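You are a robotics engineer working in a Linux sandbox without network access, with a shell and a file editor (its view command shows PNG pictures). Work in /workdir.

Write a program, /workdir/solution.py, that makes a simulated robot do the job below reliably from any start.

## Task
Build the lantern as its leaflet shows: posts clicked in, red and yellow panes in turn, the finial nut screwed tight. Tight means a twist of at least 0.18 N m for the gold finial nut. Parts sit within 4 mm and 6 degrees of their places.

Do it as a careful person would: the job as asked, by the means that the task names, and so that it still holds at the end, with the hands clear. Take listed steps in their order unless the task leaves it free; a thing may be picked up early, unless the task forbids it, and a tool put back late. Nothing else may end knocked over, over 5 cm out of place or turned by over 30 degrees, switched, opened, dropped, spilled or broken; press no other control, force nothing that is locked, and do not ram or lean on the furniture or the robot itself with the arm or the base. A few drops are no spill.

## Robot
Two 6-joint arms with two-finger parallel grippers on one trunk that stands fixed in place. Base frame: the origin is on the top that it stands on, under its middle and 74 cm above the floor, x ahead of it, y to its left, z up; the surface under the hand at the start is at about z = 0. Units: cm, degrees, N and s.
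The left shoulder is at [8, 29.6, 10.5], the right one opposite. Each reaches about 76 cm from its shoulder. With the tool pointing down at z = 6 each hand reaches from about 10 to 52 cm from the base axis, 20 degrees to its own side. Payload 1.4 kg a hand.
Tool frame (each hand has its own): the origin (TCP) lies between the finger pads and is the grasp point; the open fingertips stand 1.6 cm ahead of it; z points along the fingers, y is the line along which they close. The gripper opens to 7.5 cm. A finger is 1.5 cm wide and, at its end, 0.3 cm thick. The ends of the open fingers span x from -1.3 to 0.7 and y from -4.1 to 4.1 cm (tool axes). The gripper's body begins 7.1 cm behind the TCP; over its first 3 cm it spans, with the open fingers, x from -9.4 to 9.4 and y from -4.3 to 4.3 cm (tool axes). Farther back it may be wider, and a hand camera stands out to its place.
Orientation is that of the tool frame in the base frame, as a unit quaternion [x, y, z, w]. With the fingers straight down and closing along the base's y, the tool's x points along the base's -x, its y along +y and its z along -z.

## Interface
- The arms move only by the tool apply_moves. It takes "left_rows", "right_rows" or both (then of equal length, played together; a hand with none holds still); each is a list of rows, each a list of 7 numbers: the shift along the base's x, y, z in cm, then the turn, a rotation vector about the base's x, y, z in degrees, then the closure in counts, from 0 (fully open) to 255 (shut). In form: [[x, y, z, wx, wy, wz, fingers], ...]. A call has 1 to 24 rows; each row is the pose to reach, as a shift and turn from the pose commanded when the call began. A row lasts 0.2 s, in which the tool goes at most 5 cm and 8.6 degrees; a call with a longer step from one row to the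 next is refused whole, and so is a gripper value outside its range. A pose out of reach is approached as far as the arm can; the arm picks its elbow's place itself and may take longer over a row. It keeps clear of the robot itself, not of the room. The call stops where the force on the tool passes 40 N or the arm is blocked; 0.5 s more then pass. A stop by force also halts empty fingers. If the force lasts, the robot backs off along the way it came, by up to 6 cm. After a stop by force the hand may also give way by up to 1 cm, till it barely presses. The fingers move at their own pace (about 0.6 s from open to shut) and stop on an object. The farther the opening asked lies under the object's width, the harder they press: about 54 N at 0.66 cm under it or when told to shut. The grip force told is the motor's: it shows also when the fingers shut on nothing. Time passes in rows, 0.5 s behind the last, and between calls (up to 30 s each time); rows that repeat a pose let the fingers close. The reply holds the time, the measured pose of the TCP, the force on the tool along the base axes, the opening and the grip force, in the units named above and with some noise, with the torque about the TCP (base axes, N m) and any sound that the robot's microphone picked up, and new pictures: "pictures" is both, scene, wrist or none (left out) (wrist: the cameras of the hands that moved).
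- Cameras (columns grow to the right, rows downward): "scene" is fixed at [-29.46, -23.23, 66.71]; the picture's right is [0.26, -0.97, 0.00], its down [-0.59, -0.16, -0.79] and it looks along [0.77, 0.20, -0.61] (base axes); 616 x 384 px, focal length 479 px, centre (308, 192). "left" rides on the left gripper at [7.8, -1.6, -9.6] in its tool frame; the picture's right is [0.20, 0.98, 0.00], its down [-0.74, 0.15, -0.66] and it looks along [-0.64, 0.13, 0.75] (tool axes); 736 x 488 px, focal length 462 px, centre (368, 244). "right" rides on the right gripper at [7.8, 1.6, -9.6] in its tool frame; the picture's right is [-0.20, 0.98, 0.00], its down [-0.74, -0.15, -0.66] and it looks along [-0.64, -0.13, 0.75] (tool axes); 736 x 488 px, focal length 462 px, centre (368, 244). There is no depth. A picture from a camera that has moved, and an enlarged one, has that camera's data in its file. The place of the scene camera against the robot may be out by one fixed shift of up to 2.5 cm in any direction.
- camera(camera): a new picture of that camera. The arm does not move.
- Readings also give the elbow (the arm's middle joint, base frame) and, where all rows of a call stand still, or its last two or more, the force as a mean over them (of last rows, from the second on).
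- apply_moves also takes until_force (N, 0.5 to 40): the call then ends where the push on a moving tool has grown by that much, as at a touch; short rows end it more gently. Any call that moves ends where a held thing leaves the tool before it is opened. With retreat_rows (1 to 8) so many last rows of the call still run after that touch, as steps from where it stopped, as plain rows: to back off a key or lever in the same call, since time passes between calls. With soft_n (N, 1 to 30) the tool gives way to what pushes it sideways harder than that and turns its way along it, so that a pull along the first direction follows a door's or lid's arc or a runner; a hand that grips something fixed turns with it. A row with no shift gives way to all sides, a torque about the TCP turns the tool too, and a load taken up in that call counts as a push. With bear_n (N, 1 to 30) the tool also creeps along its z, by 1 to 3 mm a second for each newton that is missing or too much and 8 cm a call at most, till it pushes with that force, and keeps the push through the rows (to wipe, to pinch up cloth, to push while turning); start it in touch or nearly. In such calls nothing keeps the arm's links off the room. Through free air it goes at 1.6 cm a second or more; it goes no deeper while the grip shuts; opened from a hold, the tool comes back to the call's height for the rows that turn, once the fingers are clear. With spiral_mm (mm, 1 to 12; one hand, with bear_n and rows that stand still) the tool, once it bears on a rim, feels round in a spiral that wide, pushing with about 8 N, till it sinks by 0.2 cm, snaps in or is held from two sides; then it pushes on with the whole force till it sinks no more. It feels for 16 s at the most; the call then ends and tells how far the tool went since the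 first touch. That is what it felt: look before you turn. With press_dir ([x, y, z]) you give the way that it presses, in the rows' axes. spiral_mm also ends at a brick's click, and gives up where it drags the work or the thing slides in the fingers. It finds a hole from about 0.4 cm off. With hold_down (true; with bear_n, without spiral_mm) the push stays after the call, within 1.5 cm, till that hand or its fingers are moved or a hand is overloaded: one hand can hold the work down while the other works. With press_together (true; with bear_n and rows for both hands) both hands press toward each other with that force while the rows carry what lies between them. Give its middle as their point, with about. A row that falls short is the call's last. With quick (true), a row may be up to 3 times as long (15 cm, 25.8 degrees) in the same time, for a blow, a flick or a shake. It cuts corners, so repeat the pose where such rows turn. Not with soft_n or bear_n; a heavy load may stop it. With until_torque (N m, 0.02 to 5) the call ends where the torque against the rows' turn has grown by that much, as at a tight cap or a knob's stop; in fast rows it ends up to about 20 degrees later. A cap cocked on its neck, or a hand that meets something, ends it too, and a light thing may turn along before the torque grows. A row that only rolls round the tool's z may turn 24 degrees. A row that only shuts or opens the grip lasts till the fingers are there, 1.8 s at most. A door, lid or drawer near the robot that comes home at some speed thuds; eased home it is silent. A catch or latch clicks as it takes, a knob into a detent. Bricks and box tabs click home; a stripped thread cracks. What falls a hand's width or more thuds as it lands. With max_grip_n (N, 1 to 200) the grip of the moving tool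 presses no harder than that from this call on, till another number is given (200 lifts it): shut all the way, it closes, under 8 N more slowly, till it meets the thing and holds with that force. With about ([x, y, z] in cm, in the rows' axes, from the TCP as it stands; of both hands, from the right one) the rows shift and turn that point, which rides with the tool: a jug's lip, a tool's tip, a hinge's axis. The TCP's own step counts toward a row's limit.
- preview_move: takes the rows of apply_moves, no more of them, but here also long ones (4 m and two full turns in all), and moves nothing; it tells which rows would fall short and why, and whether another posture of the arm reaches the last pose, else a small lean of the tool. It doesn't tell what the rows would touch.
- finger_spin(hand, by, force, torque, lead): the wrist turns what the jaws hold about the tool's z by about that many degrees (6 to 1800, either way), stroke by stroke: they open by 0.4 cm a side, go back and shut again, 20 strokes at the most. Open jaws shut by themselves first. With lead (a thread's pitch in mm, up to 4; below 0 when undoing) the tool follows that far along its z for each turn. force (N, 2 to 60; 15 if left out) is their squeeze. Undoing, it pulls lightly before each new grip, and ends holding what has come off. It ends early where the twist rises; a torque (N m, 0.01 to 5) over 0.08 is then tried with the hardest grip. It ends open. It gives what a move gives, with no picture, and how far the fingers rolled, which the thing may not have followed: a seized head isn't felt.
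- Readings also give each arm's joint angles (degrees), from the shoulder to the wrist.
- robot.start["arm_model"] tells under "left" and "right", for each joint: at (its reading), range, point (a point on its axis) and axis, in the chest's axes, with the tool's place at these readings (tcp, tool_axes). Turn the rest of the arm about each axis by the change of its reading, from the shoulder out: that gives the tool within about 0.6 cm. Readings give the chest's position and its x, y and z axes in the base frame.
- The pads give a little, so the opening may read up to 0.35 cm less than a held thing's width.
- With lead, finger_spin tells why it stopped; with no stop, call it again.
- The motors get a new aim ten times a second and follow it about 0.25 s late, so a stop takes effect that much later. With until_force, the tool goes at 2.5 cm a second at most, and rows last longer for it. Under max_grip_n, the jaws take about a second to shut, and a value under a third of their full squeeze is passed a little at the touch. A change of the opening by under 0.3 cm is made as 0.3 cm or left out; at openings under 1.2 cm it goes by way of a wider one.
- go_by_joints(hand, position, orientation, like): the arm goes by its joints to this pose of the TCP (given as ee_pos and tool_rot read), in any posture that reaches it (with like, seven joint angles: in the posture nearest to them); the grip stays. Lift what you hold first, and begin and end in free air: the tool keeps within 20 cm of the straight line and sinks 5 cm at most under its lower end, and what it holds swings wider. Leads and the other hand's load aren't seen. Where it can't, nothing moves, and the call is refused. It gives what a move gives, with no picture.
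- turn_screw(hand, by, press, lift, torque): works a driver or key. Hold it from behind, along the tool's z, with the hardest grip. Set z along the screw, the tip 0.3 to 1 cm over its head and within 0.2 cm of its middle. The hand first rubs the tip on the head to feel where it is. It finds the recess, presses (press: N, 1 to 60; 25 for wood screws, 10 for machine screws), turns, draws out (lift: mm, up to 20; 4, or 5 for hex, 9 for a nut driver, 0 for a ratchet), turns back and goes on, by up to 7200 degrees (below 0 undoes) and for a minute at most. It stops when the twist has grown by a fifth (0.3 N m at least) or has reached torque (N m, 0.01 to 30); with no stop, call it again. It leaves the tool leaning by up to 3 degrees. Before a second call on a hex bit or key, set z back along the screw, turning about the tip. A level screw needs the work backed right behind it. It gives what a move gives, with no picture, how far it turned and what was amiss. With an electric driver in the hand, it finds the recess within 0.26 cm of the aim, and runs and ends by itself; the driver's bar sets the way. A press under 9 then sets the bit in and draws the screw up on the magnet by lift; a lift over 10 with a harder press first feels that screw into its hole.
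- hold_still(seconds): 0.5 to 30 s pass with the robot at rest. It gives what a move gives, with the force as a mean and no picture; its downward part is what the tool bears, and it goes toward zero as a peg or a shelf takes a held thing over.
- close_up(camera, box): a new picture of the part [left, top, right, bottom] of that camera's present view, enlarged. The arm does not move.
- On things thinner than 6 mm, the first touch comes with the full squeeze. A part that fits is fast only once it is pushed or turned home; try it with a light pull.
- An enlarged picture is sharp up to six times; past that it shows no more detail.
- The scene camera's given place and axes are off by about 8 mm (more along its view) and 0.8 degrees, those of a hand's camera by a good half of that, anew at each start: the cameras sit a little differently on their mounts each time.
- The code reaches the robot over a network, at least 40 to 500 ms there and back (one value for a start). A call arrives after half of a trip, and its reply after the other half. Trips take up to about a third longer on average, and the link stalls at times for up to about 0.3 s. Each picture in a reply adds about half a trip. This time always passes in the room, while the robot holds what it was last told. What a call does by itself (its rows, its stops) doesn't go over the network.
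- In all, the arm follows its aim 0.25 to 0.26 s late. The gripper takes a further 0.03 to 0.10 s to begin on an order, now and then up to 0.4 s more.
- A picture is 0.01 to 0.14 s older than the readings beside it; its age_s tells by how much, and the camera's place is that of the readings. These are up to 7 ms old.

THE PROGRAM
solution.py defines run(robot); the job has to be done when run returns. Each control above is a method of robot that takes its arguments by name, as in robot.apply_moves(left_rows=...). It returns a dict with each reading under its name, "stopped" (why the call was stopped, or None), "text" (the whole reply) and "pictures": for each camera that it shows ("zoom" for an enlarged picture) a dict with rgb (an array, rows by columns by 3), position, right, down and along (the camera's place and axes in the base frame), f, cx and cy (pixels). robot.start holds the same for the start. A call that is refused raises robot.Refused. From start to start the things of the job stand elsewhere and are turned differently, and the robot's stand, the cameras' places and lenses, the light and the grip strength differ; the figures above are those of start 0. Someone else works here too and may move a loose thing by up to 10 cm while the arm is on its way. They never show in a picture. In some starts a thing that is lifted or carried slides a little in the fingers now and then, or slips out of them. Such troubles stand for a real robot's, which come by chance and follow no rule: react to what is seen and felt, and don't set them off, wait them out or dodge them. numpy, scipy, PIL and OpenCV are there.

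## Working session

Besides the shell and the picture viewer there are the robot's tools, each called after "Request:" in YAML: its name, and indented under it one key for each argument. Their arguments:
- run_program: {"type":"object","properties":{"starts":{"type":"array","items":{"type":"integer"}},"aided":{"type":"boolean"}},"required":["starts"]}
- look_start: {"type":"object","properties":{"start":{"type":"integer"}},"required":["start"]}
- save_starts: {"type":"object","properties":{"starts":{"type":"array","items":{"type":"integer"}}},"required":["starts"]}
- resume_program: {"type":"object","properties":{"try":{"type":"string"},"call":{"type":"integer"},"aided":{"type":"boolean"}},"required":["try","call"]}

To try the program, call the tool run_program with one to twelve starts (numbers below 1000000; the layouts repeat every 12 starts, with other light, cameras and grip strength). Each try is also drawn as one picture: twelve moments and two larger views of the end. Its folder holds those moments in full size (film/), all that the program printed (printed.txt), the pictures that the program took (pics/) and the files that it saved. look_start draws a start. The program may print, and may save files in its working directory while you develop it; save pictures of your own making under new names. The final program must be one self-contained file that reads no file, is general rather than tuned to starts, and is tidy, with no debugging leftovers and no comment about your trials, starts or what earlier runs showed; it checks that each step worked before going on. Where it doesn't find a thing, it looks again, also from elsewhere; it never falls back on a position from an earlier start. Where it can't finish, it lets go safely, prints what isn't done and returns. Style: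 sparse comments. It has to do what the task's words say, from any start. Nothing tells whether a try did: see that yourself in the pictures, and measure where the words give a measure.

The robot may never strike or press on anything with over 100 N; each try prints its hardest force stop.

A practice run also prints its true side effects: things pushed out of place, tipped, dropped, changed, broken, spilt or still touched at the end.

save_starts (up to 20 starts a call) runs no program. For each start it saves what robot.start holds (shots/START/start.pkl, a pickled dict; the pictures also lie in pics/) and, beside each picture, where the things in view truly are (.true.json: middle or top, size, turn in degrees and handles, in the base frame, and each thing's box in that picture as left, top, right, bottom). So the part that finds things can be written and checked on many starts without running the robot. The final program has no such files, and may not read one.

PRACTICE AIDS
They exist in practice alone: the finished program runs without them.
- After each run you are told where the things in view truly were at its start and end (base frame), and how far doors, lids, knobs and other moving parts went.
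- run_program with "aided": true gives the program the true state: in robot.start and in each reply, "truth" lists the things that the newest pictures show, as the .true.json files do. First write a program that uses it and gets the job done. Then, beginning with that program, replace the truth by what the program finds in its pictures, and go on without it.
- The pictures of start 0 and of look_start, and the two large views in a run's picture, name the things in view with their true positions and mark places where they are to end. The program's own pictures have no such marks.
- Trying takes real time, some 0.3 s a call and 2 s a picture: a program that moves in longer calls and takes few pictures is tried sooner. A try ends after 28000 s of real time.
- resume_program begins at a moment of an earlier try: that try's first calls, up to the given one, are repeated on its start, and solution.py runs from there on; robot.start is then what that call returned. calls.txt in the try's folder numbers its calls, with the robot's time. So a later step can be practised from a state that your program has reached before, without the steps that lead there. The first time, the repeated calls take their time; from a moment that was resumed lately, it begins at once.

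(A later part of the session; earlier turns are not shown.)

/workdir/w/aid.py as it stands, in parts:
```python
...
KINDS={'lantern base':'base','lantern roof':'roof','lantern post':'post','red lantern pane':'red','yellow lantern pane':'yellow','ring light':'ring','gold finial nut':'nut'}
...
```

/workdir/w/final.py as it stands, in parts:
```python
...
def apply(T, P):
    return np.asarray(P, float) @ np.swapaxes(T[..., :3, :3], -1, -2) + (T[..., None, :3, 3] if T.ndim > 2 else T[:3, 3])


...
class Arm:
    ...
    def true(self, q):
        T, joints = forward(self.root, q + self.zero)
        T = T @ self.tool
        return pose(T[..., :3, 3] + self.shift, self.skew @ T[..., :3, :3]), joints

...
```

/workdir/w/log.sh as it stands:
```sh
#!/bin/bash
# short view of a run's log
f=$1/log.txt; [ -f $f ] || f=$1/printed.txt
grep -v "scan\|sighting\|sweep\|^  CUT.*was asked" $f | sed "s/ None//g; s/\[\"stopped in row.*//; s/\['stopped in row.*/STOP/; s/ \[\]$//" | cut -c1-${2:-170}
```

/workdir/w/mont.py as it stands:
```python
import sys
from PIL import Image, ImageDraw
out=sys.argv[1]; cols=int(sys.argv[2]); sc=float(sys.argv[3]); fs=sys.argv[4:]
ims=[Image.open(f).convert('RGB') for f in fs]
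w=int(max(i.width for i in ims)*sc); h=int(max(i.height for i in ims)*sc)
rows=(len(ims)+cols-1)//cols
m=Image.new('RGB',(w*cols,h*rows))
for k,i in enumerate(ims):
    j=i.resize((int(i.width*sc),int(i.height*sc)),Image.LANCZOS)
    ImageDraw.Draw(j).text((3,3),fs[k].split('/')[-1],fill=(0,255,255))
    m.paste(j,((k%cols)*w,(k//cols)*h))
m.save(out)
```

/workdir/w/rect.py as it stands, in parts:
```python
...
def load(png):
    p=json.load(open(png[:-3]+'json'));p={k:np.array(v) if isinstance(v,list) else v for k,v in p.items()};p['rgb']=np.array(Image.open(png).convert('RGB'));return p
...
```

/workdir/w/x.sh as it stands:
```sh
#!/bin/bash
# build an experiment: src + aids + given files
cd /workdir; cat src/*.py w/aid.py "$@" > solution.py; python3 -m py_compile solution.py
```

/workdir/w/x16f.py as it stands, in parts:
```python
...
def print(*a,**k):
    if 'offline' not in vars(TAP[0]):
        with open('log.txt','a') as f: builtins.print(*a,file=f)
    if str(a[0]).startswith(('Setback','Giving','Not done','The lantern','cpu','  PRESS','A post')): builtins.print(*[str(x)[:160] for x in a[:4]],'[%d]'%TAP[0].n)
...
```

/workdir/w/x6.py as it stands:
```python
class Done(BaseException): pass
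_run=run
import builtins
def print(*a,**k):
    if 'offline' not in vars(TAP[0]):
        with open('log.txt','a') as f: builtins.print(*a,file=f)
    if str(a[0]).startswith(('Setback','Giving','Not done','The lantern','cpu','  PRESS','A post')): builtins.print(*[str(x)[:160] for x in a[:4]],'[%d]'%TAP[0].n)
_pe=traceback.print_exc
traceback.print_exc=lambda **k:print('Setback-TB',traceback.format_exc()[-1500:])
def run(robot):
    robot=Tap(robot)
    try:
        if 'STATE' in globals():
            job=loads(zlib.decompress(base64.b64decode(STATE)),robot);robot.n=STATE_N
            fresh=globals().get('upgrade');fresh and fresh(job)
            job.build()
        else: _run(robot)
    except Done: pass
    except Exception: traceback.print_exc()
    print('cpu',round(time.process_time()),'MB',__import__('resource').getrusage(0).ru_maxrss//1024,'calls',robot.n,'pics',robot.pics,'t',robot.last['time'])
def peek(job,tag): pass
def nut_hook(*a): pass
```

```bash
cd /workdir && for r in 057_start367 052_start354 052_start355; do echo == $r; w/log.sh runs/$r 150 | sed -n '/^ROOF/,$p' | grep -v "touch\|glance\|watch\|fix " | tail -42 | cut -c1-130; done
```

```text
== 057_start367
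  miss [0.17 0.21]
  [638] lower 2.8 at [ 0.   -0.03  2.81] right lag [ 0.3 -2.3 -1.9] F [3.1 3.2 0.4] tq [-0.05  0.02 -0.05] w 3.57
  [639] lower -0.1 at [-0.07 -0.    2.57] right lag [0. 0. 0.] F [-2.6 -2.   0.1] tq [-0.02 -0.02  0.01] w 3.55 
  CUT right 640 q [ 35.   1. 100.  58.   9. -26.] tcp [ 31.56 -10.78  14.15] cam [ 24.77 -20.47  20.6 ] elbow [7.89, -28.7, 36.9] 
  confirm roof [  0.88 415.58] 0.18 6.1
CHECKPOINT 644 t=784
NUT DETOUR [24.  6.  0.] 3.9 left lean 31.0 44.0
  [659] closed left lag [ 0.  -1.2 -0.2] F [ 1.1 -0.1 -0.8] tq [-0.02 -0.01  0.  ] w 2.7
  [664] lower -0.1 at [ 0.11 -0.12 -0.06] left lag [-1.  -0.9  4.5] F [-1.2  0.7  2.9] tq [0.06 0.07 0.02] w 2.7
CHECKPOINT 666 t=823
NUT  [ 31.7 -10.6  14. ] 9.2 right lean 20.0 20.0
  [682] closed right lag [-1.5 -1.1  4. ] F [-2.7 -5.8 10.4] tq [-0.04 -0.03 -0.06] w 2.53
  miss [0.1  0.62]
  [709] first turn -60 65 free 0.17 right lag [-0.7 -0.   2.2] F [-3.2 -4.1 -1.1] tq [ 0.08 -0.29  0.09] w 2.52
  [710] pull right lag [-1.1 -0.8 -2.4] F [ 2.5  2.4 -6.8] tq [ 0.07 -0.11  0.05] w 2.52
  strokes -65 65 [ 31.72 -10.65  14.15]
  [717] turn 130 0 right lag [-1.4 -1.3  2.6] F [-2.7 -5.8  0.7] tq [ 0.38 -0.28  0.07] w 2.5
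  [722] turn 129 130 right lag [-2.4 -0.8  2.4] F [-4.  -5.  -0.6] tq [0.15 0.05 0.02] w 2.52
  [727] turn 130 259 right lag [-2.  -1.2  2.4] F [-3.7 -4.6  0.1] tq [ 0.47 -0.2   0.07] w 2.52
  [732] turn 129 389 right lag [-1.8 -1.5  3.1] F [-1.9 -3.4  0.1] tq [-0.04  0.2   0.07] w 2.52
  [737] turn 129 518 right lag [-1.7 -1.3  2.7] F [-2.  -4.6 -0.3] tq [0.15 0.15 0.07] w 2.5
  [742] turn 130 647 right lag [-1.9 -0.6  2.4] F [-3.6 -5.1 -0.6] tq [ 0.52 -0.16  0.07] w 2.52
  [747] turn 130 777 right lag [-1.7 -1.   2.4] F [-4.5 -5.5 -0.4] tq [ 0.42 -0.36  0.1 ] w 2.52
  [752] turn 129 906 right lag [-2.  -1.5  2.4] F [-1.3 -1.1  2.6] tq [0.06 0.02 0.07] w 2.52
  [757] turn 129 1036 right lag [-1.9 -1.4  1.6] F [-0.4 -0.2  1.2] tq [ 0.39 -0.33  0.12] w 2.52
  [762] turn 130 1165 right lag [-2.1 -0.9  2. ] F [-1.8 -3.5  0.2] tq [ 0.4  -0.2   0.08] w 2.52
  [767] turn 129 1295 right lag [-1.9 -1.2  2.3] F [-2.1 -3.7  1. ] tq [-0.1   0.22  0.07] w 2.48
  [772] turn 129 1424 right lag [-1.7 -1.1  2.7] F [-3.3 -3.8 -0.1] tq [0.06 0.   0.09] w 2.5
  [777] turn 130 1553 right lag [-1.6 -1.2  2.3] F [-3.9 -5.9 -0.2] tq [ 0.33 -0.31  0.11] w 2.48
  [782] turn 130 1683 right lag [-2.3 -0.6  1.8] F [-1.8 -3.4  0.3] tq [ 0.38 -0.17  0.04] w 2.48
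  CUT right 787 q [ 40.   7.  89.  74. -20.  61.] tcp [ 31.37 -10.63  15.85] cam [21.4  -4.65 22.68] elbow [9.91, -26.79, 36.71] F
  [787] turn 128 1813 right lag [0. 0. 0.] F [0.5 1.  1.4] tq [ 0.18 -0.07  0.01] w 2.48 STOP
  [788] tighten -65 0.07 right lag [-1.6 -1.4  2.5] F [1.  0.5 8.1] tq [-0.16  0.24  0.19] w 2.48
  [789] tighten -67 0.07 right lag [-1.3 -2.   2.5] F [1.9 1.6 7.7] tq [-0.16  0.29  0.35] w 2.48
  [790] tighten -69 0.07 right lag [-1.4 -1.6  2.1] F [-3.6 -5.3  1.3] tq [ 0.35 -0.25  0.45] w 2.48
The nut's twist is 0.38 N m.
  confirm nut [ 0.96 24.95] 0.24 2.1
  review base 0.83 [0.1 0.7] [0.7 0.9 0.9]
  review pane rack 0.97 [0.2 0.2] [1.]
  review post rack 0.96 [0.1 0.5] [1.]
The lantern is built.
cpu 73 MB 260 calls 820 pics 190 t 1119.7
== 052_start354
  [644] closed right lag [-2.7  1.4  3.2] F [-4.1 -1.4  1.5] tq [ 0.15 -0.04 -0.06] w 3.58
  miss [0.07 0.32]
  [655] lower 2.8 at [-0.02 -0.02  2.85] right lag [ 0.8 -2.4  4.1] F [-0.2  1.3 -0.8] tq [-0.03 -0.01 -0.07] w 3.57
  [656] lower -0.1 at [0.1  0.1  0.12] right lag [ 1.7 -1.5  5.7] F [1.  2.3 4.7] tq [ 0.08  0.13 -0.07] w 3.56
  confirm roof [  0.88 370.33] 0.17 3.7
CHECKPOINT 660 t=930
NUT DETOUR [ 44. -16.   0.] 5.4 left lean 35.0 39.0
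  [673] closed left lag [ 2.9 -2.9  2. ] F [-4.8  4.4 -0.6] tq [ 0.01 -0.07  0.  ] w 2.67
  [677] lower -0.1 at [ 0.04 -0.02  0.22] left lag [-0.2  2.7 -0.3] F [-5.6  5.9 -1.4] tq [0.06 0.01 0.02] w 2.67
CHECKPOINT 679 t=964
NUT  [ 23.5 -12.3  14. ] 9.0 right lean 20.0 20.0
  [695] closed right lag [0.5 0.4 3.2] F [-5.7 -1.4  9.8] tq [-0.08 -0.12 -0.03] w 2.69
  miss [0.18 1.61]
  [720] first turn -60 65 free 0.07 right lag [-0.2 -0.3  1.8] F [-0.6 -5.7 -4.1] tq [ 0.38 -0.11  0.02] w 2.65
  [721] pull right lag [-3.9 -1.  -1.8] F [  1.8   0.4 -10.2] tq [-0.01 -0.06  0.03] w 2.65
  strokes -65 65 [ 23.5  -12.3   14.24]
  [728] turn 129 0 right lag [-7.3 -1.4  2.9] F [-3.7 -5.5  0.1] tq [ 0.46 -0.15  0.08] w 2.51
  [733] turn 129 129 right lag [-5.9 -1.6  2.9] F [-3.5 -4.6 -0.6] tq [ 0.41 -0.29  0.08] w 2.49
  [738] turn 129 259 right lag [-6.5 -1.2  2.5] F [-2.5 -5.1 -0.2] tq [ 0.36 -0.09  0.11] w 2.51
  [743] turn 129 388 right lag [-6.3 -1.3  2.6] F [ 1.1 -3.  -0.4] tq [0.37 0.04 0.09] w 2.51
  [748] turn 129 517 right lag [-5.6 -1.8  2.9] F [-1.5 -4.9  3.9] tq [ 0.28 -0.04  0.06] w 2.49
  [753] turn 129 646 right lag [-5.5 -1.8  3. ] F [-2.4 -3.8  4.2] tq [ 0.09 -0.01  0.06] w 2.49
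  [758] turn 129 775 right lag [-4.7 -1.4  2.2] F [-3.2 -5.7  0.7] tq [ 0.38 -0.14  0.07] w 2.49
  [763] turn 129 905 right lag [-5.5 -1.9  2.6] F [-1.3 -3.3  5. ] tq [0.12 0.06 0.06] w 2.49
  [768] turn 129 1034 right lag [-5.5 -1.8  2.9] F [ 0.3 -2.9  0.8] tq [ 0.46 -0.04  0.07] w 2.49
  [773] turn 129 1163 right lag [-5.4 -2.   2.7] F [-1.5 -2.1  4.7] tq [-0.07  0.15  0.07] w 2.49
  [778] turn 129 1292 right lag [-5.5 -1.6  3.1] F [-3.1 -5.8 -0.3] tq [ 0.49 -0.23  0.04] w 2.49
  [783] turn 129 1421 right lag [-5.6 -1.3  2.4] F [-3.2 -5.5  0.3] tq [ 0.51 -0.17  0.08] w 2.49
  [788] turn 129 1551 right lag [-5.5 -1.3  2.2] F [-0.2 -3.8 -0.1] tq [0.21 0.06 0.05] w 2.49
  [793] turn 129 1680 right lag [-5.4 -1.5  1.7] F [-1.1 -4.3 -0.8] tq [0.03 0.15 0.08] w 2.49
  [798] turn 129 1809 right lag [-5.6 -1.4  2.8] F [-2.9 -4.9 -0.2] tq [ 0.36 -0.19  0.06] w 2.49
  CUT right 803 q [ 41. -13. 108.  69.  16. -35.] tcp [ 22.74 -12.6   15.91] cam [ 19.71 -23.58  22.11] elbow [2.86, -32.61, 36.21
  [803] turn 30 1938 right lag [0. 0. 0.] F [-1.8 -2.  -0.1] tq [-0.05 -0.05 -0.06] w 2.51 STOP
  [804] tighten 33 0.07 right lag [-6.7 -1.8  3.1] F [-1.2 -2.2 15.6] tq [-0.03  0.15  0.3 ] w 2.51
  [805] tighten 31 0.07 right lag [-6.6 -1.7  3.1] F [-1.3 -4.  15.6] tq [0.03 0.08 0.39] w 2.51
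The nut's twist is 0.32 N m.
  confirm nut [ 0.96 27.85] 0.24 1.9
  review base 0.85 [0.4 0.1] [0.8 0.9 1. ]
  review pane rack 0.95 [0.1 0. ] [1.]
  review post rack 0.93 [0.4 0.1] [1.]
The lantern is built.
cpu 75 MB 265 calls 836 pics 178 t 1288.3
== 052_start355
  miss [0.06 0.24]
  [645] lower 2.8 at [-0.05 -0.04  2.8 ] right lag [-0.4 -0.4  0.3] F [1.9 1.3 1.7] tq [-0.07  0.02 -0.01] w 3.59
  [646] lower -0.1 at [-0.03  0.02  0.12] right lag [-0.6 -0.1  2. ] F [1.8 1.2 5.7] tq [0.04 0.21 0.03] w 3.56
  confirm roof [  0.85 344.56] 0.14 0.7
CHECKPOINT 650 t=797
NUT DETOUR [24.  6.  0.] 5.8 left lean 39.0 34.0
  [662] closed left lag [-2.7 -0.7 -0.8] F [-6.4  3.2 -0.3] tq [-0.05 -0.09  0.01] w 2.67
  [667] lower -0.1 at [ 0.01  0.01 -0.02] left lag [ 0.9 -0.3  3.6] F [-0.2  1.3  0.5] tq [ 0.04 -0.01 -0.06] w 2.67
CHECKPOINT 669 t=833
NUT  [ 31.7 -10.7  14. ] 9.4 right lean 20.0 20.0
  [686] closed right lag [ 2.1 -0.8  4.2] F [-0.2  0.3  5. ] tq [-0.08 -0.03 -0.02] w 2.65
  miss [0.21 1.01]
  [709] first turn -60 65 free 0.28 right lag [0.4 0.9 2.6] F [-0.9 -1.5 -2.3] tq [-0.35  0.26  0.03] w 2.62
  [710] pull right lag [-5.  -2.  -1.6] F [ -2.9  -4.1 -13.5] tq [ 0.02 -0.13  0.02] w 2.59
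  strokes -65 65 [ 31.67 -10.71  14.2 ]
  [717] turn 130 0 right lag [-4.8 -3.4  2.5] F [-4.7 -4.9 -4.5] tq [ 0.23 -0.16  0.09] w 2.67
  [722] turn 130 130 right lag [-6.  -3.2  2.8] F [-3.3 -6.1 -1.1] tq [ 0.44 -0.03  0.1 ] w 2.67
  [727] turn 129 259 right lag [-4.9 -3.9  2.8] F [-0.7 -5.6 -3.1] tq [ 0.33 -0.04  0.09] w 2.67
  [732] turn 129 389 right lag [-4.3 -4.1  2.1] F [-3.2 -5.8 -3.2] tq [ 0.15 -0.03  0.05] w 2.51
  [737] turn 130 518 right lag [-5.4 -3.1  3.5] F [-1.6 -5.7 -3.8] tq [ 0.38 -0.03  0.08] w 2.48
  [742] turn 129 648 right lag [-5.3 -3.6  2.6] F [-0.9 -4.3 -3.7] tq [ 0.37 -0.02  0.12] w 2.48
  [747] turn 130 777 right lag [-5.2 -3.2  3.1] F [-4.6 -5.4 -4.8] tq [ 0.21 -0.37  0.1 ] w 2.51
  [752] turn 129 907 right lag [-4.7 -3.2  2.3] F [-3.8 -5.7 -7.1] tq [ 0.17 -0.15  0.12] w 2.51
  [757] turn 130 1036 right lag [-5.2 -3.1  2.4] F [-3.3 -5.  -1.3] tq [ 0.33 -0.12  0.07] w 2.51
  [762] turn 129 1166 right lag [-5.2 -3.   3.4] F [-5.  -4.5 -3.5] tq [ 0.29 -0.29  0.08] w 2.51
  [767] turn 129 1295 right lag [-6.2 -2.9  3.8] F [-3.8 -5.2 -0.1] tq [0.15 0.07 0.1 ] w 2.48
  [772] turn 129 1424 right lag [-5.9 -2.9  2.8] F [-3.8 -7.5 -3.3] tq [ 0.35 -0.07  0.04] w 2.51
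  [777] turn 130 1553 right lag [-5.5 -2.6  3. ] F [-4.3 -6.7 -3.8] tq [ 0.36 -0.24  0.06] w 2.48
  [782] turn 130 1683 right lag [-5.1 -2.7  2.8] F [-3.4 -4.7 -2.6] tq [ 0.28 -0.23  0.06] w 2.51
  [787] turn 129 1813 right lag [-5.4 -2.5  2.9] F [-2.  -4.3 -3.9] tq [ 0.34 -0.17  0.07] w 2.51
  CUT right 792 q [ 35.   4.  92.  69.  13. -41.] tcp [ 30.9  -10.95  16.01] cam [ 27.64 -21.    22.08] elbow [8.92, -27.91, 36.9]
  [792] turn 28 1942 right lag [0. 0. 0.] F [-3.1 -1.1 -3.4] tq [-0.1  -0.17 -0.03] w 2.51 STOP
  [793] tighten 35 0.08 right lag [-6.6 -1.3  3.3] F [ 0.7 -1.  11. ] tq [0.07 0.21 0.25] w 2.51
  [794] tighten 33 0.08 right lag [-6.6 -1.1  3.2] F [-0.4 -1.5 12.7] tq [-0.02  0.12  0.36] w 2.51
  [795] tighten 31 0.08 right lag [-6.6 -1.   3.3] F [ 0.3 -2.2 11.9] tq [0.05 0.2  0.4 ] w 2.51
The nut's twist is 0.32 N m.
  confirm nut [ 0.96 26.38] 0.3 1.2
  review base 0.94 [0.6 0.2] [1.]
  review pane rack 0.94 [0.3 0.4] [1.]
  review post rack 0.93 [0.1 0.1] [1.]
The lantern is built.
cpu 68 MB 259 calls 827 pics 175 t 1150.3
```

```bash
cd /workdir && ls runs/062_start387/pics | grep png | sort -n | sed -n 85,150p | tr '\n' ' '; sed -n '757,868p' runs/062_start387/calls.txt | awk '{printf "%s@%s ", $1,$2}'
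```

```text
318_right.png 319_left.png 323_right.png 326_right.png 333_right.png 334_left.png 338_right.png 339_left.png 340_zoom.png 353_right.png 354_left.png 359_right.png 361_right.png 369_right.png 374_right.png 375_zoom.png 380_right.png 381_zoom.png 382_zoom.png 394_right.png 395_zoom.png 401_right.png 404_right.png 410_right.png 413_right.png 414_zoom.png 417_right.png 418_zoom.png 419_zoom.png 433_right.png 434_zoom.png 439_left.png 442_left.png 445_left.png 447_left.png 450_right.png 452_right.png 454_right.png 458_right.png 462_right.png 464_right.png 467_right.png 473_right.png 474_zoom.png 481_right.png 482_zoom.png 483_zoom.png 494_right.png 495_zoom.png 500_right.png 503_right.png 511_right.png 514_right.png 515_left.png 520_right.png 521_left.png 522_zoom.png 534_right.png 535_left.png 536_zoom.png 546_right.png 547_left.png 548_zoom.png 562_right.png 563_left.png 567_right.png 757@1052.7 758@1052.9 759@1053.1 760@1054.5 761@1055.3 762@1056.2 763@1057.0 764@1057.9 765@1058.7 766@1059.5 767@1060.4 768@1061.2 769@1062.1 770@1063.1 771@1064.0 772@1064.8 773@1067.2 774@1068.1 775@1068.9 776@1070.0 777@1073.1 778@1077.3 779@1078.2 780@1079.2 781@1083.7 782@1084.7 783@1089.2 784@1090.0 785@1091.0 786@1097.1 787@1098.1 788@1102.5 789@1103.4 790@1104.9 791@1109.5 792@1110.5 793@1114.9 794@1115.8 795@1116.8 796@1121.6 797@1122.7 798@1127.3 799@1128.2 800@1129.2 801@1134.5 802@1135.5 803@1140.0 804@1140.8 805@1142.3 806@1146.9 807@1147.9 808@1152.4 809@1153.2 810@1154.2 811@1159.1 812@1160.1 813@1164.6 814@1165.4 815@1167.0 816@1172.2 817@1173.2 818@1177.7 819@1178.5 820@1180.0 821@1185.8 822@1186.8 823@1191.3 824@1192.1 825@1193.2 826@1199.2 827@1200.3 828@1204.7 829@1205.5 830@1206.6 831@1212.6 832@1213.7 833@1218.1 834@1218.9 835@1220.5 836@1224.9 837@1226.0 838@1230.4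 839@1231.2 840@1232.8 841@1238.0 842@1239.1 843@1243.5 844@1244.4 845@1245.4 846@1251.0 847@1252.1 848@1256.5 849@1257.3 850@1258.9 851@1263.4 852@1264.4 853@1268.8 854@1269.7 855@1270.7 856@1272.4 857@1273.4 858@1274.5 859@1275.5 860@1276.5 861@1277.6 862@1278.6 863@1279.5 864@1281.3 865@1282.1 866@1283.6 867@1283.7 868@1283.9 
```

```bash
cd /workdir/runs/062_start387/pics && python3 ../../../w/mont.py /tmp/m.png 4 0.62 417_right.png 418_zoom.png 419_zoom.png 433_right.png 434_zoom.png 439_left.png 454_right.png 467_right.png 483_zoom.png 495_zoom.png 931_left.png 939_left.png
```

```text
(no output)
```

View /tmp/m.png

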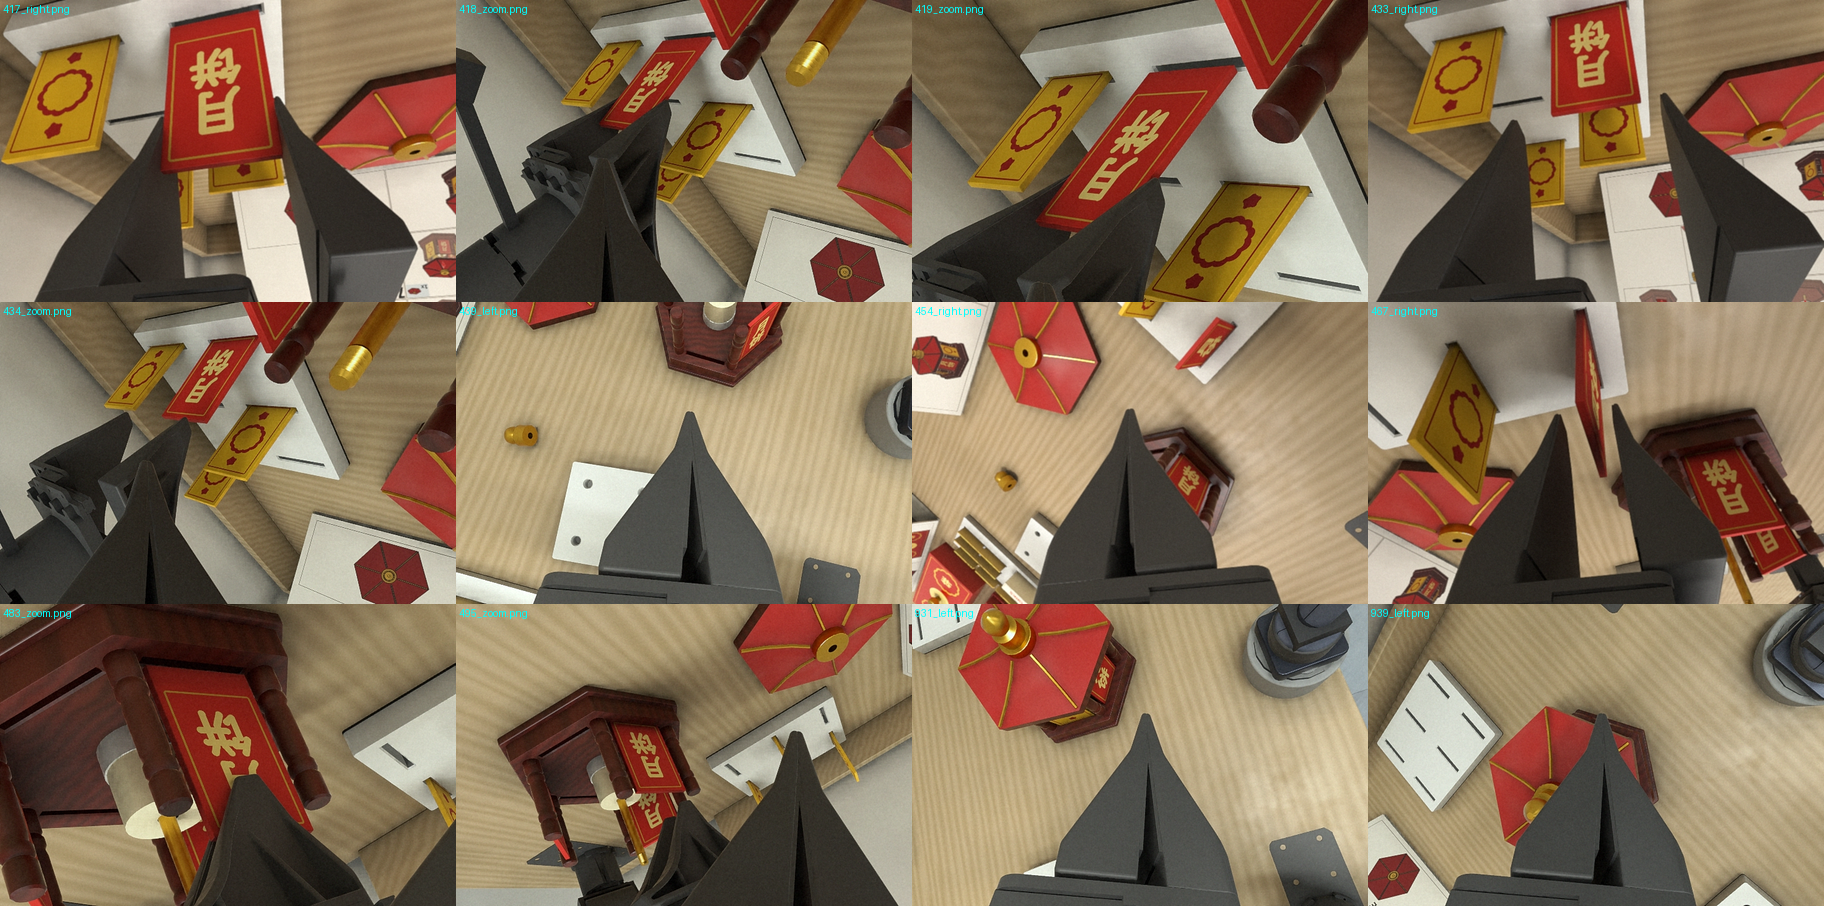

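```bash
cd /workdir && cat w/aid.py | cut -c1-220; python3 -c "
import json;d=json.load(open('shots/0/pics/000_scene.true.json'));print(str(d)[:700])"
```

```text
# ---- development aids (never in the final file)
import pickle,time,traceback
from PIL import Image
LOG=[]
class Tap:
    def __init__(s,r): TAP[:]=[s];s.r=r;s.start=r.start;s.Refused=r.Refused;s.truth=r.start.get('truth');s.last=r.start;s.tag='';s.n=0;s.pics=0;s.hard=None
    def __getattr__(s,k):
        f=getattr(s.r,k)
        def g(**kw):
            o=f(**kw);s.n+=1
            if 'time' in o: s.last=o
            h=[l for l in o.get('text','').split('\n') if 'hardest press' in l]
            if h and h!=s.hard:
                s.hard=h;print('  PRESS',s.n,k,h,{a:o.get(a) for a in ('left_joint angles','right_joint angles','left_elbow','right_elbow','left_ee_pos','right_ee_pos')},[l[:250] for l in o['text'].split('\n') if not l.s
            if o.get('pictures'):
                s.truth=o.get('truth');s.pics+=1;_note(s.truth)
                if 0: LOG.append(dict(tag=s.tag,n=s.n,pictures={c:dict(p) for c,p in o['pictures'].items()},cam=kw.get('camera'),truth=o.get('truth'),last={a:b for a,b in s.last.items() if a not in('pictures','truth')}))
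            return o
        return g
def dump(robot): pickle.dump([dict(robot.start)]+LOG,open('log.pkl','wb'))
KINDS={'lantern base':'base','lantern roof':'roof','lantern post':'post','red lantern pane':'red','yellow lantern pane':'yellow','ring light':'ring','gold finial nut':'nut'}
def true_pose(t):
    k=KINDS[t['name']];c=np.array(t['centre'],float)
    if k=='nut' or t['tilt']>30: 
        R=rz(t["yaw"])@ry(t["tilt"]);return pose(c-R[:,2]*t['size'][2]/2,R)
    return pose([c[0],c[1],t['foot_top_z'][0]],rz(t['yaw']))
def truth_nodes(things): return [Node(KINDS[t['name']],true_pose(t)) for t in things or [] if t['name'] in KINDS]
def show(a,tag=''):
    r=a.reply;print(f"  [{a.robot.n}] {tag}",a.name,'lag',((a.reading-a.command)[:3,3]*10).round(1),'F',a.force,'tq',a.torque,'w',a.width,[l[:170] for l in r['text'].split('\n') if not l.startswith(('left_','right_','che
def keep(job,fit):
    V=[v for v,_ in fit.looks];N=list(set(n for t in list(fit.things)+[v.camera for v in V]+list(fit.free)+[t for _,T in fit.looks for t in T] for n in t.chain()));I={n:i for i,n in enumerate(N)};I[None]=None
    pickle.dump(dict(nodes=[(n.kind,n.T,I[n.parent]) for n in N],looks=[(v.key,I[v.camera],[I[t] for t in T]) for v,T in fit.looks],free={I[n]:x for n,x in fit.free.items()},things=[I[t] for t in fit.things],truth=TAP[0]
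import builtins
def print0(*a,**k):
    if TAP and not getattr(TAP[0],'offline',0):
        with open('dbg.txt','a') as f: builtins.print(*a,file=f)
    else: builtins.print(*a,**k)
_vi=View.__init__
def _view_init(s,p,c):
    _vi(s,p,c);s.key=(np.round(p['position'],2).tolist(),float(p['f']),TAP[0].pics if TAP else 0)
View.__init__=_view_init;TAP=[]
def draw(fit,view):
    im=(255*(np.clip(view.rgb,0,255)/255)**.8).astype(np.uint8)
    for o,goal,value,reach,noise in getattr(fit,'jobs',[]):
        if o.view is not view: continue
        uv=view.project(o.points())[0];miss=goal-(uv*o.normal).sum(1)[:,None]
        hit=((np.abs(miss)<2.5*noise[:,None])&(value>.25)).any(1)
        for u,h in zip(uv,hit): cv2.circle(im,tuple(np.round(u*8).astype(int)),7,(0,255,0) if h else (0,0,255),-1,cv2.LINE_AA,3)
    return im
def report(job,fit,tag):
    n=TAP[0].n;s=[]
    for k,(view,tg) in enumerate(fit.looks):
        s.append('/'.join('%.2f:%d'%fit.support([t],view) for t in tg if t.parent is None or t.parent.kind=='palm')+' all %.2f:%d'%fit.support(None,view))
        Image.fromarray(draw(fit,view)).save(f'f{n:04d}_{k}_{tag.replace(" ","_")}.jpg',quality=88)
    mv=' '.join(f"{nd.kind}({apart(T0,nd.T)[0]*10:.1f},{apart(T0,nd.T)[1]:.1f})" for nd,(T0,_) in fit.free.items() if nd.parent is None or nd.parent.kind=='palm')
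    print(f'  [{n}] {tag}:',' | '.join(s),mv)
def true_of(job,node):
    if node is None: return None
    L=[t for t in TAP[0].truth or [] if KINDS.get(t['name'])==node.kind]
    if not L: return None
    c=apply(node.world(),[0,0,L[0]['size'][2]/2]);t=min(L,key=lambda t:norm(c-t['centre']));return (np.round(c-t['centre'],1).tolist(),t['centre'],t['yaw'],t['tilt'])
def rough_racks(room):
    for kinds,rack in ((('post',),'post rack'),(('red','yellow'),'pane rack')):
        P=room.of(*kinds);R=P[0].T[:3,:3];X=np.array([p.place for p in P])@R
        c=(X.min(0)+X.max(0))/2;c[2]=0;room.things.append(Node(rack,pose(R@c,R)))
def truth_setup(job,truth):
    room=job.room;room.things=truth_nodes(truth);rough_racks(room);room.widen(room.things);room.floor=0
    for p in room.of('post'): p.attach(room.of('post rack')[0])
    for p in room.of('red','yellow'): p.attach(room.of('pane rack')[0])
    job.survey.begun=True;job.base=room.of('base')[0];room.seats=[s for r in room.of('post rack','pane rack') for s in rack_seats(r)]
    for s in room.seats: s.part=min(room.of('post','red','yellow'),key=lambda p:norm(p.place-s.node.place));s.part.rest=s.part.T.copy()
    job.steps=lantern_seats(job.base,room.arms);room.seats+=job.steps
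import io,zlib,base64
class Saver(pickle.Pickler):
    def persistent_id(s,o):
        if isinstance(o,type) and globals().get(o.__name__) is o and o.__module__==Trouble.__module__: return ('c',o.__name__)
        if isinstance(o,Tap): return ('r',0)
        if isinstance(o,Hold): return ('h',[(k,v.index(o)) for k,v in HOLDS.items() if o in v][0])
        if isinstance(o,list):
            for k,v in SHAPE.items():
                if o is v: return ('s',k)
def dumps(o):
    b=io.BytesIO();Saver(b).dump(o);return b.getvalue()
def loads(b,robot=None):
    class L(pickle.Unpickler):
        def persistent_load(s,p): return {'c':lambda k:globals()[k],'r':lambda k:robot,'s':lambda k:SHAPE.get(k),'h':lambda k:HOLDS[k[0]][k[1]]}[p[0]](p[1])
    return L(io.BytesIO(b)).load()
def checkpoint(job):
    shots,job.survey.shots=job.survey.shots,[];r=TAP[0]
    for a in job.room.arms: a.reply=None
    open(f's{r.n:04d}.pkl','wb').write(dumps(job));job.survey.shots=shots;print(f'CHECKPOINT {r.n} t={r.last["time"]:.0f}')
    STOP[0]-=1
    if STOP[0]<0: raise Done()
STOP=[999]
def on_cut(a):
    print('  CUT',a.name,a.robot.n,'q',deg(a.q).round(),'tcp',a.hand.place,'cam',a.camera.place,'elbow',a.reply[a.name+'_elbow'],'F',a.force,[l[:200] for l in a.reply['text'].split('\n') if not l.startswith(('left_','rig
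def keep_survey(sv):
    if not TAP: return
    shots,sv.shots=sv.shots,[]
    for a in sv.room.arms: a.reply=None
    open(f'v{TAP[0].n:04d}.pkl','wb').write(dumps((sv,[(s.key,s.arm,s.q,s.camera.T,s.other_q) for s in shots])));sv.shots=shots
_si=Shot.__init__
def _shot_init(s,p,arm): _si(s,p,arm);s.other_q=arm.room.other(arm).q
Shot.__init__=_shot_init
def tell_plan(job,seat):
    p=job.plan;print(seat.kind.upper(),'' if p.seat is seat else 'DETOUR',p.seat.node.place.round(1),round(p.score,1),p.arm.name,'lean',angle(p.pick[:3,2],-UP).round(),angle(p.place[:3,2],-UP).round())
np.set_printoptions(suppress=True,precision=2,linewidth=200,legacy='1.25')
def keep_heap(sv,kind,place):
    if not TAP or 'offline' in vars(TAP[0]): return
    shots,sv.shots=sv.shots,[]
    for a in sv.room.arms: a.reply=None
    open(f'h{TAP[0].n:04d}.pkl','wb').write(dumps((sv,kind,place,[(s.key,s.arm,s.q,s.camera.T,s.other_q) for s in shots],dict(SEEN))));sv.shots=shots
SEEN={}
def found_of(sv,thing):
    if not sv.begun: return
    ok=thing in sv.room.things;print('FOUND' if ok else 'SEATED' if thing not in sv.room.lost else 'NOTFOUND',thing.kind,apply(thing.T,[0,0,4.5*(thing.kind in('post','red','yellow'))]).round(1),'tilt',round(angle(thing.a
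def _note(t):
    for x in t or []:
        if x['name'] in KINDS and KINDS[x['name']]!='base' and x['tilt']>4: SEEN[KINDS[x['name']]]=(x['centre'],x['yaw'],x['tilt'])
{'time_s': 0.0, 'things': [{'name': 'lantern base', 'centre': [36.1, -14.3, 7.2], 'size': [18.7, 16.3, 14.3], 'yaw': 63.0, 'tilt': 0, 'foot_top_z': [0.0, 14.3], 'box': [306, 183, 397, 278]}, {'name': 'red lantern pane', 'centre': [54.3, -3.2, 5.1], 'size': [5.1, 0.4, 9.1], 'yaw': 3.0, 'tilt': 0, 'foot_top_z': [0.5, 9.6], 'box': [317, 137, 324, 179]}, {'name': 'yellow lantern pane', 'centre': [62.9, -2.8, 5.1], 'size': [5.1, 0.4, 9.1], 'yaw': 3.0, 'tilt': 0, 'foot_top_z': [0.5, 9.6], 'box': [324, 117, 331, 157]}, {'name': 'red lantern pane', 'centre': [62.5, 4.7, 5.1], 'size': [5.1, 0.4, 9.1], 'yaw': 3.0, 'tilt': 0, 'foot_top_z': [0.5, 9.6], 'box': [293, 114, 300, 153]}, {'name': 'yellow lant
```

```bash
cd /workdir && cat > w/x17.py <<'P'
_show=show
def show(a,tag=''):
    _show(a,tag)
    if tag.startswith(('turn','tighten','first turn','pull')):
        a.robot.camera(camera='scene')
        tips=apply(a.hand.T,[(x,s*1.3,1.39) for x in (.75,-.51) for s in (1,-1)])
        print('    TRUE',[(KINDS[t['name']],t['yaw'],t['centre'],t['tilt']) for t in a.robot.truth if KINDS.get(t['name']) in('roof','base','nut')],'tips',tips[:,2].round(2))
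P
w/x.sh w/x6.py w/x17.py
```

```text
(no output)
```

Request:
run_program:
  starts: [387,399]
  aided: true

```text
start 387: the program ran to its end; ended at 1480 s after 966 calls; force stops 0; side effects: none; picture: runs/063_start387/film.png
truly, at the start (base frame, cm): lantern base middle [27.0, -8.0, 7.2], turned -124.0 degrees; red lantern pane middle [34.3, -26.3, 5.1], turned -93.0 degrees; yellow lantern pane middle [33.9, -34.9, 5.1], turned -93.0 degrees; red lantern pane middle [41.4, -35.3, 5.1], turned -93.0 degrees; yellow lantern pane middle [41.8, -26.7, 5.1], turned -93.0 degrees; red lantern pane middle [49.2, -27.0, 5.1], turned -93.0 degrees; yellow lantern pane middle [48.8, -35.6, 5.1], turned -93.0 degrees; ring light middle [51.3, 6.1, 2.2], turned 27.0 degrees; lantern roof middle [53.0, -11.0, 1.9], turned -90.0 degrees; lantern post middle [23.5, 23.6, 5.3], turned -85.0 degrees; lantern post middle [24.1, 16.7, 5.3], turned -85.0 degrees; lantern post middle [30.5, 24.2, 5.3], turned -85.0 degrees; lantern post middle [31.1, 17.2, 5.3], turned -85.0 degrees; lantern post middle [37.5, 24.8, 5.3], turned -85.0 degrees; lantern post middle [38.0, 17.8, 5.3], turned -85.0 degrees; gold finial nut middle [49.2, 13.9, 1.3], turned 10.0 degrees
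truly, at the end (base frame, cm): lantern base middle [27.2, -7.5, 7.2], turned -127.0 degrees; yellow lantern pane middle [21.4, -9.9, 5.7], turned 113.0 degrees; red lantern pane middle [22.2, -3.8, 5.7], turned 53.0 degrees; lantern roof middle [27.2, -7.6, 11.6], turned -67.0 degrees; lantern post middle [22.8, -13.2, 5.9], turned -135.0 degrees; lantern post middle [20.0, -6.6, 5.9], turned -128.0 degrees; gold finial nut middle [27.2, -7.5, 15.3], turned -66.0 degrees; fork carton middle [31.0, 34.4, 2.8], turned -90.0 degrees; post holder middle [30.8, 20.7, 1.0], turned -85.0 degrees; divider holder middle [38.5, 37.7, 0.7], turned -90.0 degrees; pane holder middle [41.6, -31.0, 1.0], turned -93.0 degrees; short gold divider middle [46.0, 34.9, 1.8], turned 0.0 degrees; short gold divider middle [46.0, 38.4, 1.8], turned 0.0 degrees
Setback: the red does not sit right [408]
Setback: the yellow slipped out of the fingers [563]
The lantern is built. [966]
cpu 145 MB 258 [966]

start 399: the program ran to its end; ended at 1494 s after 1018 calls; force stops 0; side effects: none; picture: runs/063_start399/film.png
truly, at the start (base frame, cm): lantern base middle [27.0, -8.0, 7.2], turned -124.0 degrees; red lantern pane middle [34.3, -26.3, 5.1], turned -93.0 degrees; yellow lantern pane middle [33.9, -34.9, 5.1], turned -93.0 degrees; red lantern pane middle [41.4, -35.3, 5.1], turned -93.0 degrees; yellow lantern pane middle [41.8, -26.7, 5.1], turned -93.0 degrees; red lantern pane middle [49.2, -27.0, 5.1], turned -93.0 degrees; yellow lantern pane middle [48.8, -35.6, 5.1], turned -93.0 degrees; ring light middle [51.3, 6.1, 2.2], turned 27.0 degrees; lantern roof middle [53.0, -11.0, 1.9], turned -90.0 degrees; lantern post middle [23.5, 23.6,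 5.3], turned -85.0 degrees; lantern post middle [30.5, 24.2, 5.3], turned -85.0 degrees; lantern post middle [31.1, 17.2, 5.3], turned -85.0 degrees; lantern post middle [37.5, 24.8, 5.3], turned -85.0 degrees; lantern post middle [38.0, 17.8, 5.3], turned -85.0 degrees; gold finial nut middle [49.2, 13.9, 1.3], turned 10.0 degrees; pane holder middle [41.6, -31.0, 1.0], turned -93.0 degrees
truly, at the end (base frame, cm): lantern base middle [26.7, -7.3, 7.2], turned -128.0 degrees; red lantern pane middle [21.6, -3.4, 5.7], turned 52.0 degrees; yellow lantern pane middle [27.5, -1.2, 5.7], turned 172.0 degrees; lantern roof middle [26.7, -7.4, 11.6], turned -68.0 degrees; lantern post middle [24.0, -0.7, 5.9], turned -148.0 degrees; lantern post middle [19.6, -6.4, 5.9], turned -128.0 degrees; lantern post middle [31.1, -1.6, 5.9], turned -118.0 degrees; gold finial nut middle [26.7, -7.3, 15.3], turned -67.0 degrees; fork carton middle [31.0, 34.4, 2.8], turned -90.0 degrees; short gold divider middle [31.0, 38.4, 1.8], turned 0.0 degrees; post holder middle [30.8, 20.7, 1.0], turned -85.0 degrees; divider holder middle [38.5, 37.7, 0.7], turned -90.0 degrees; pane holder middle [41.6, -31.0, 1.0], turned -93.0 degrees; long gold divider middle [38.5, 41.9, 1.8], turned 0.0 degrees; short gold divider middle [46.0, 34.9, 1.8], turned 0.0 degrees; short gold divider middle [46.0, 38.4, 1.8], turned 0.0 degrees
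The lantern is built. [1018]
cpu 113 MB 265 [1018]
```

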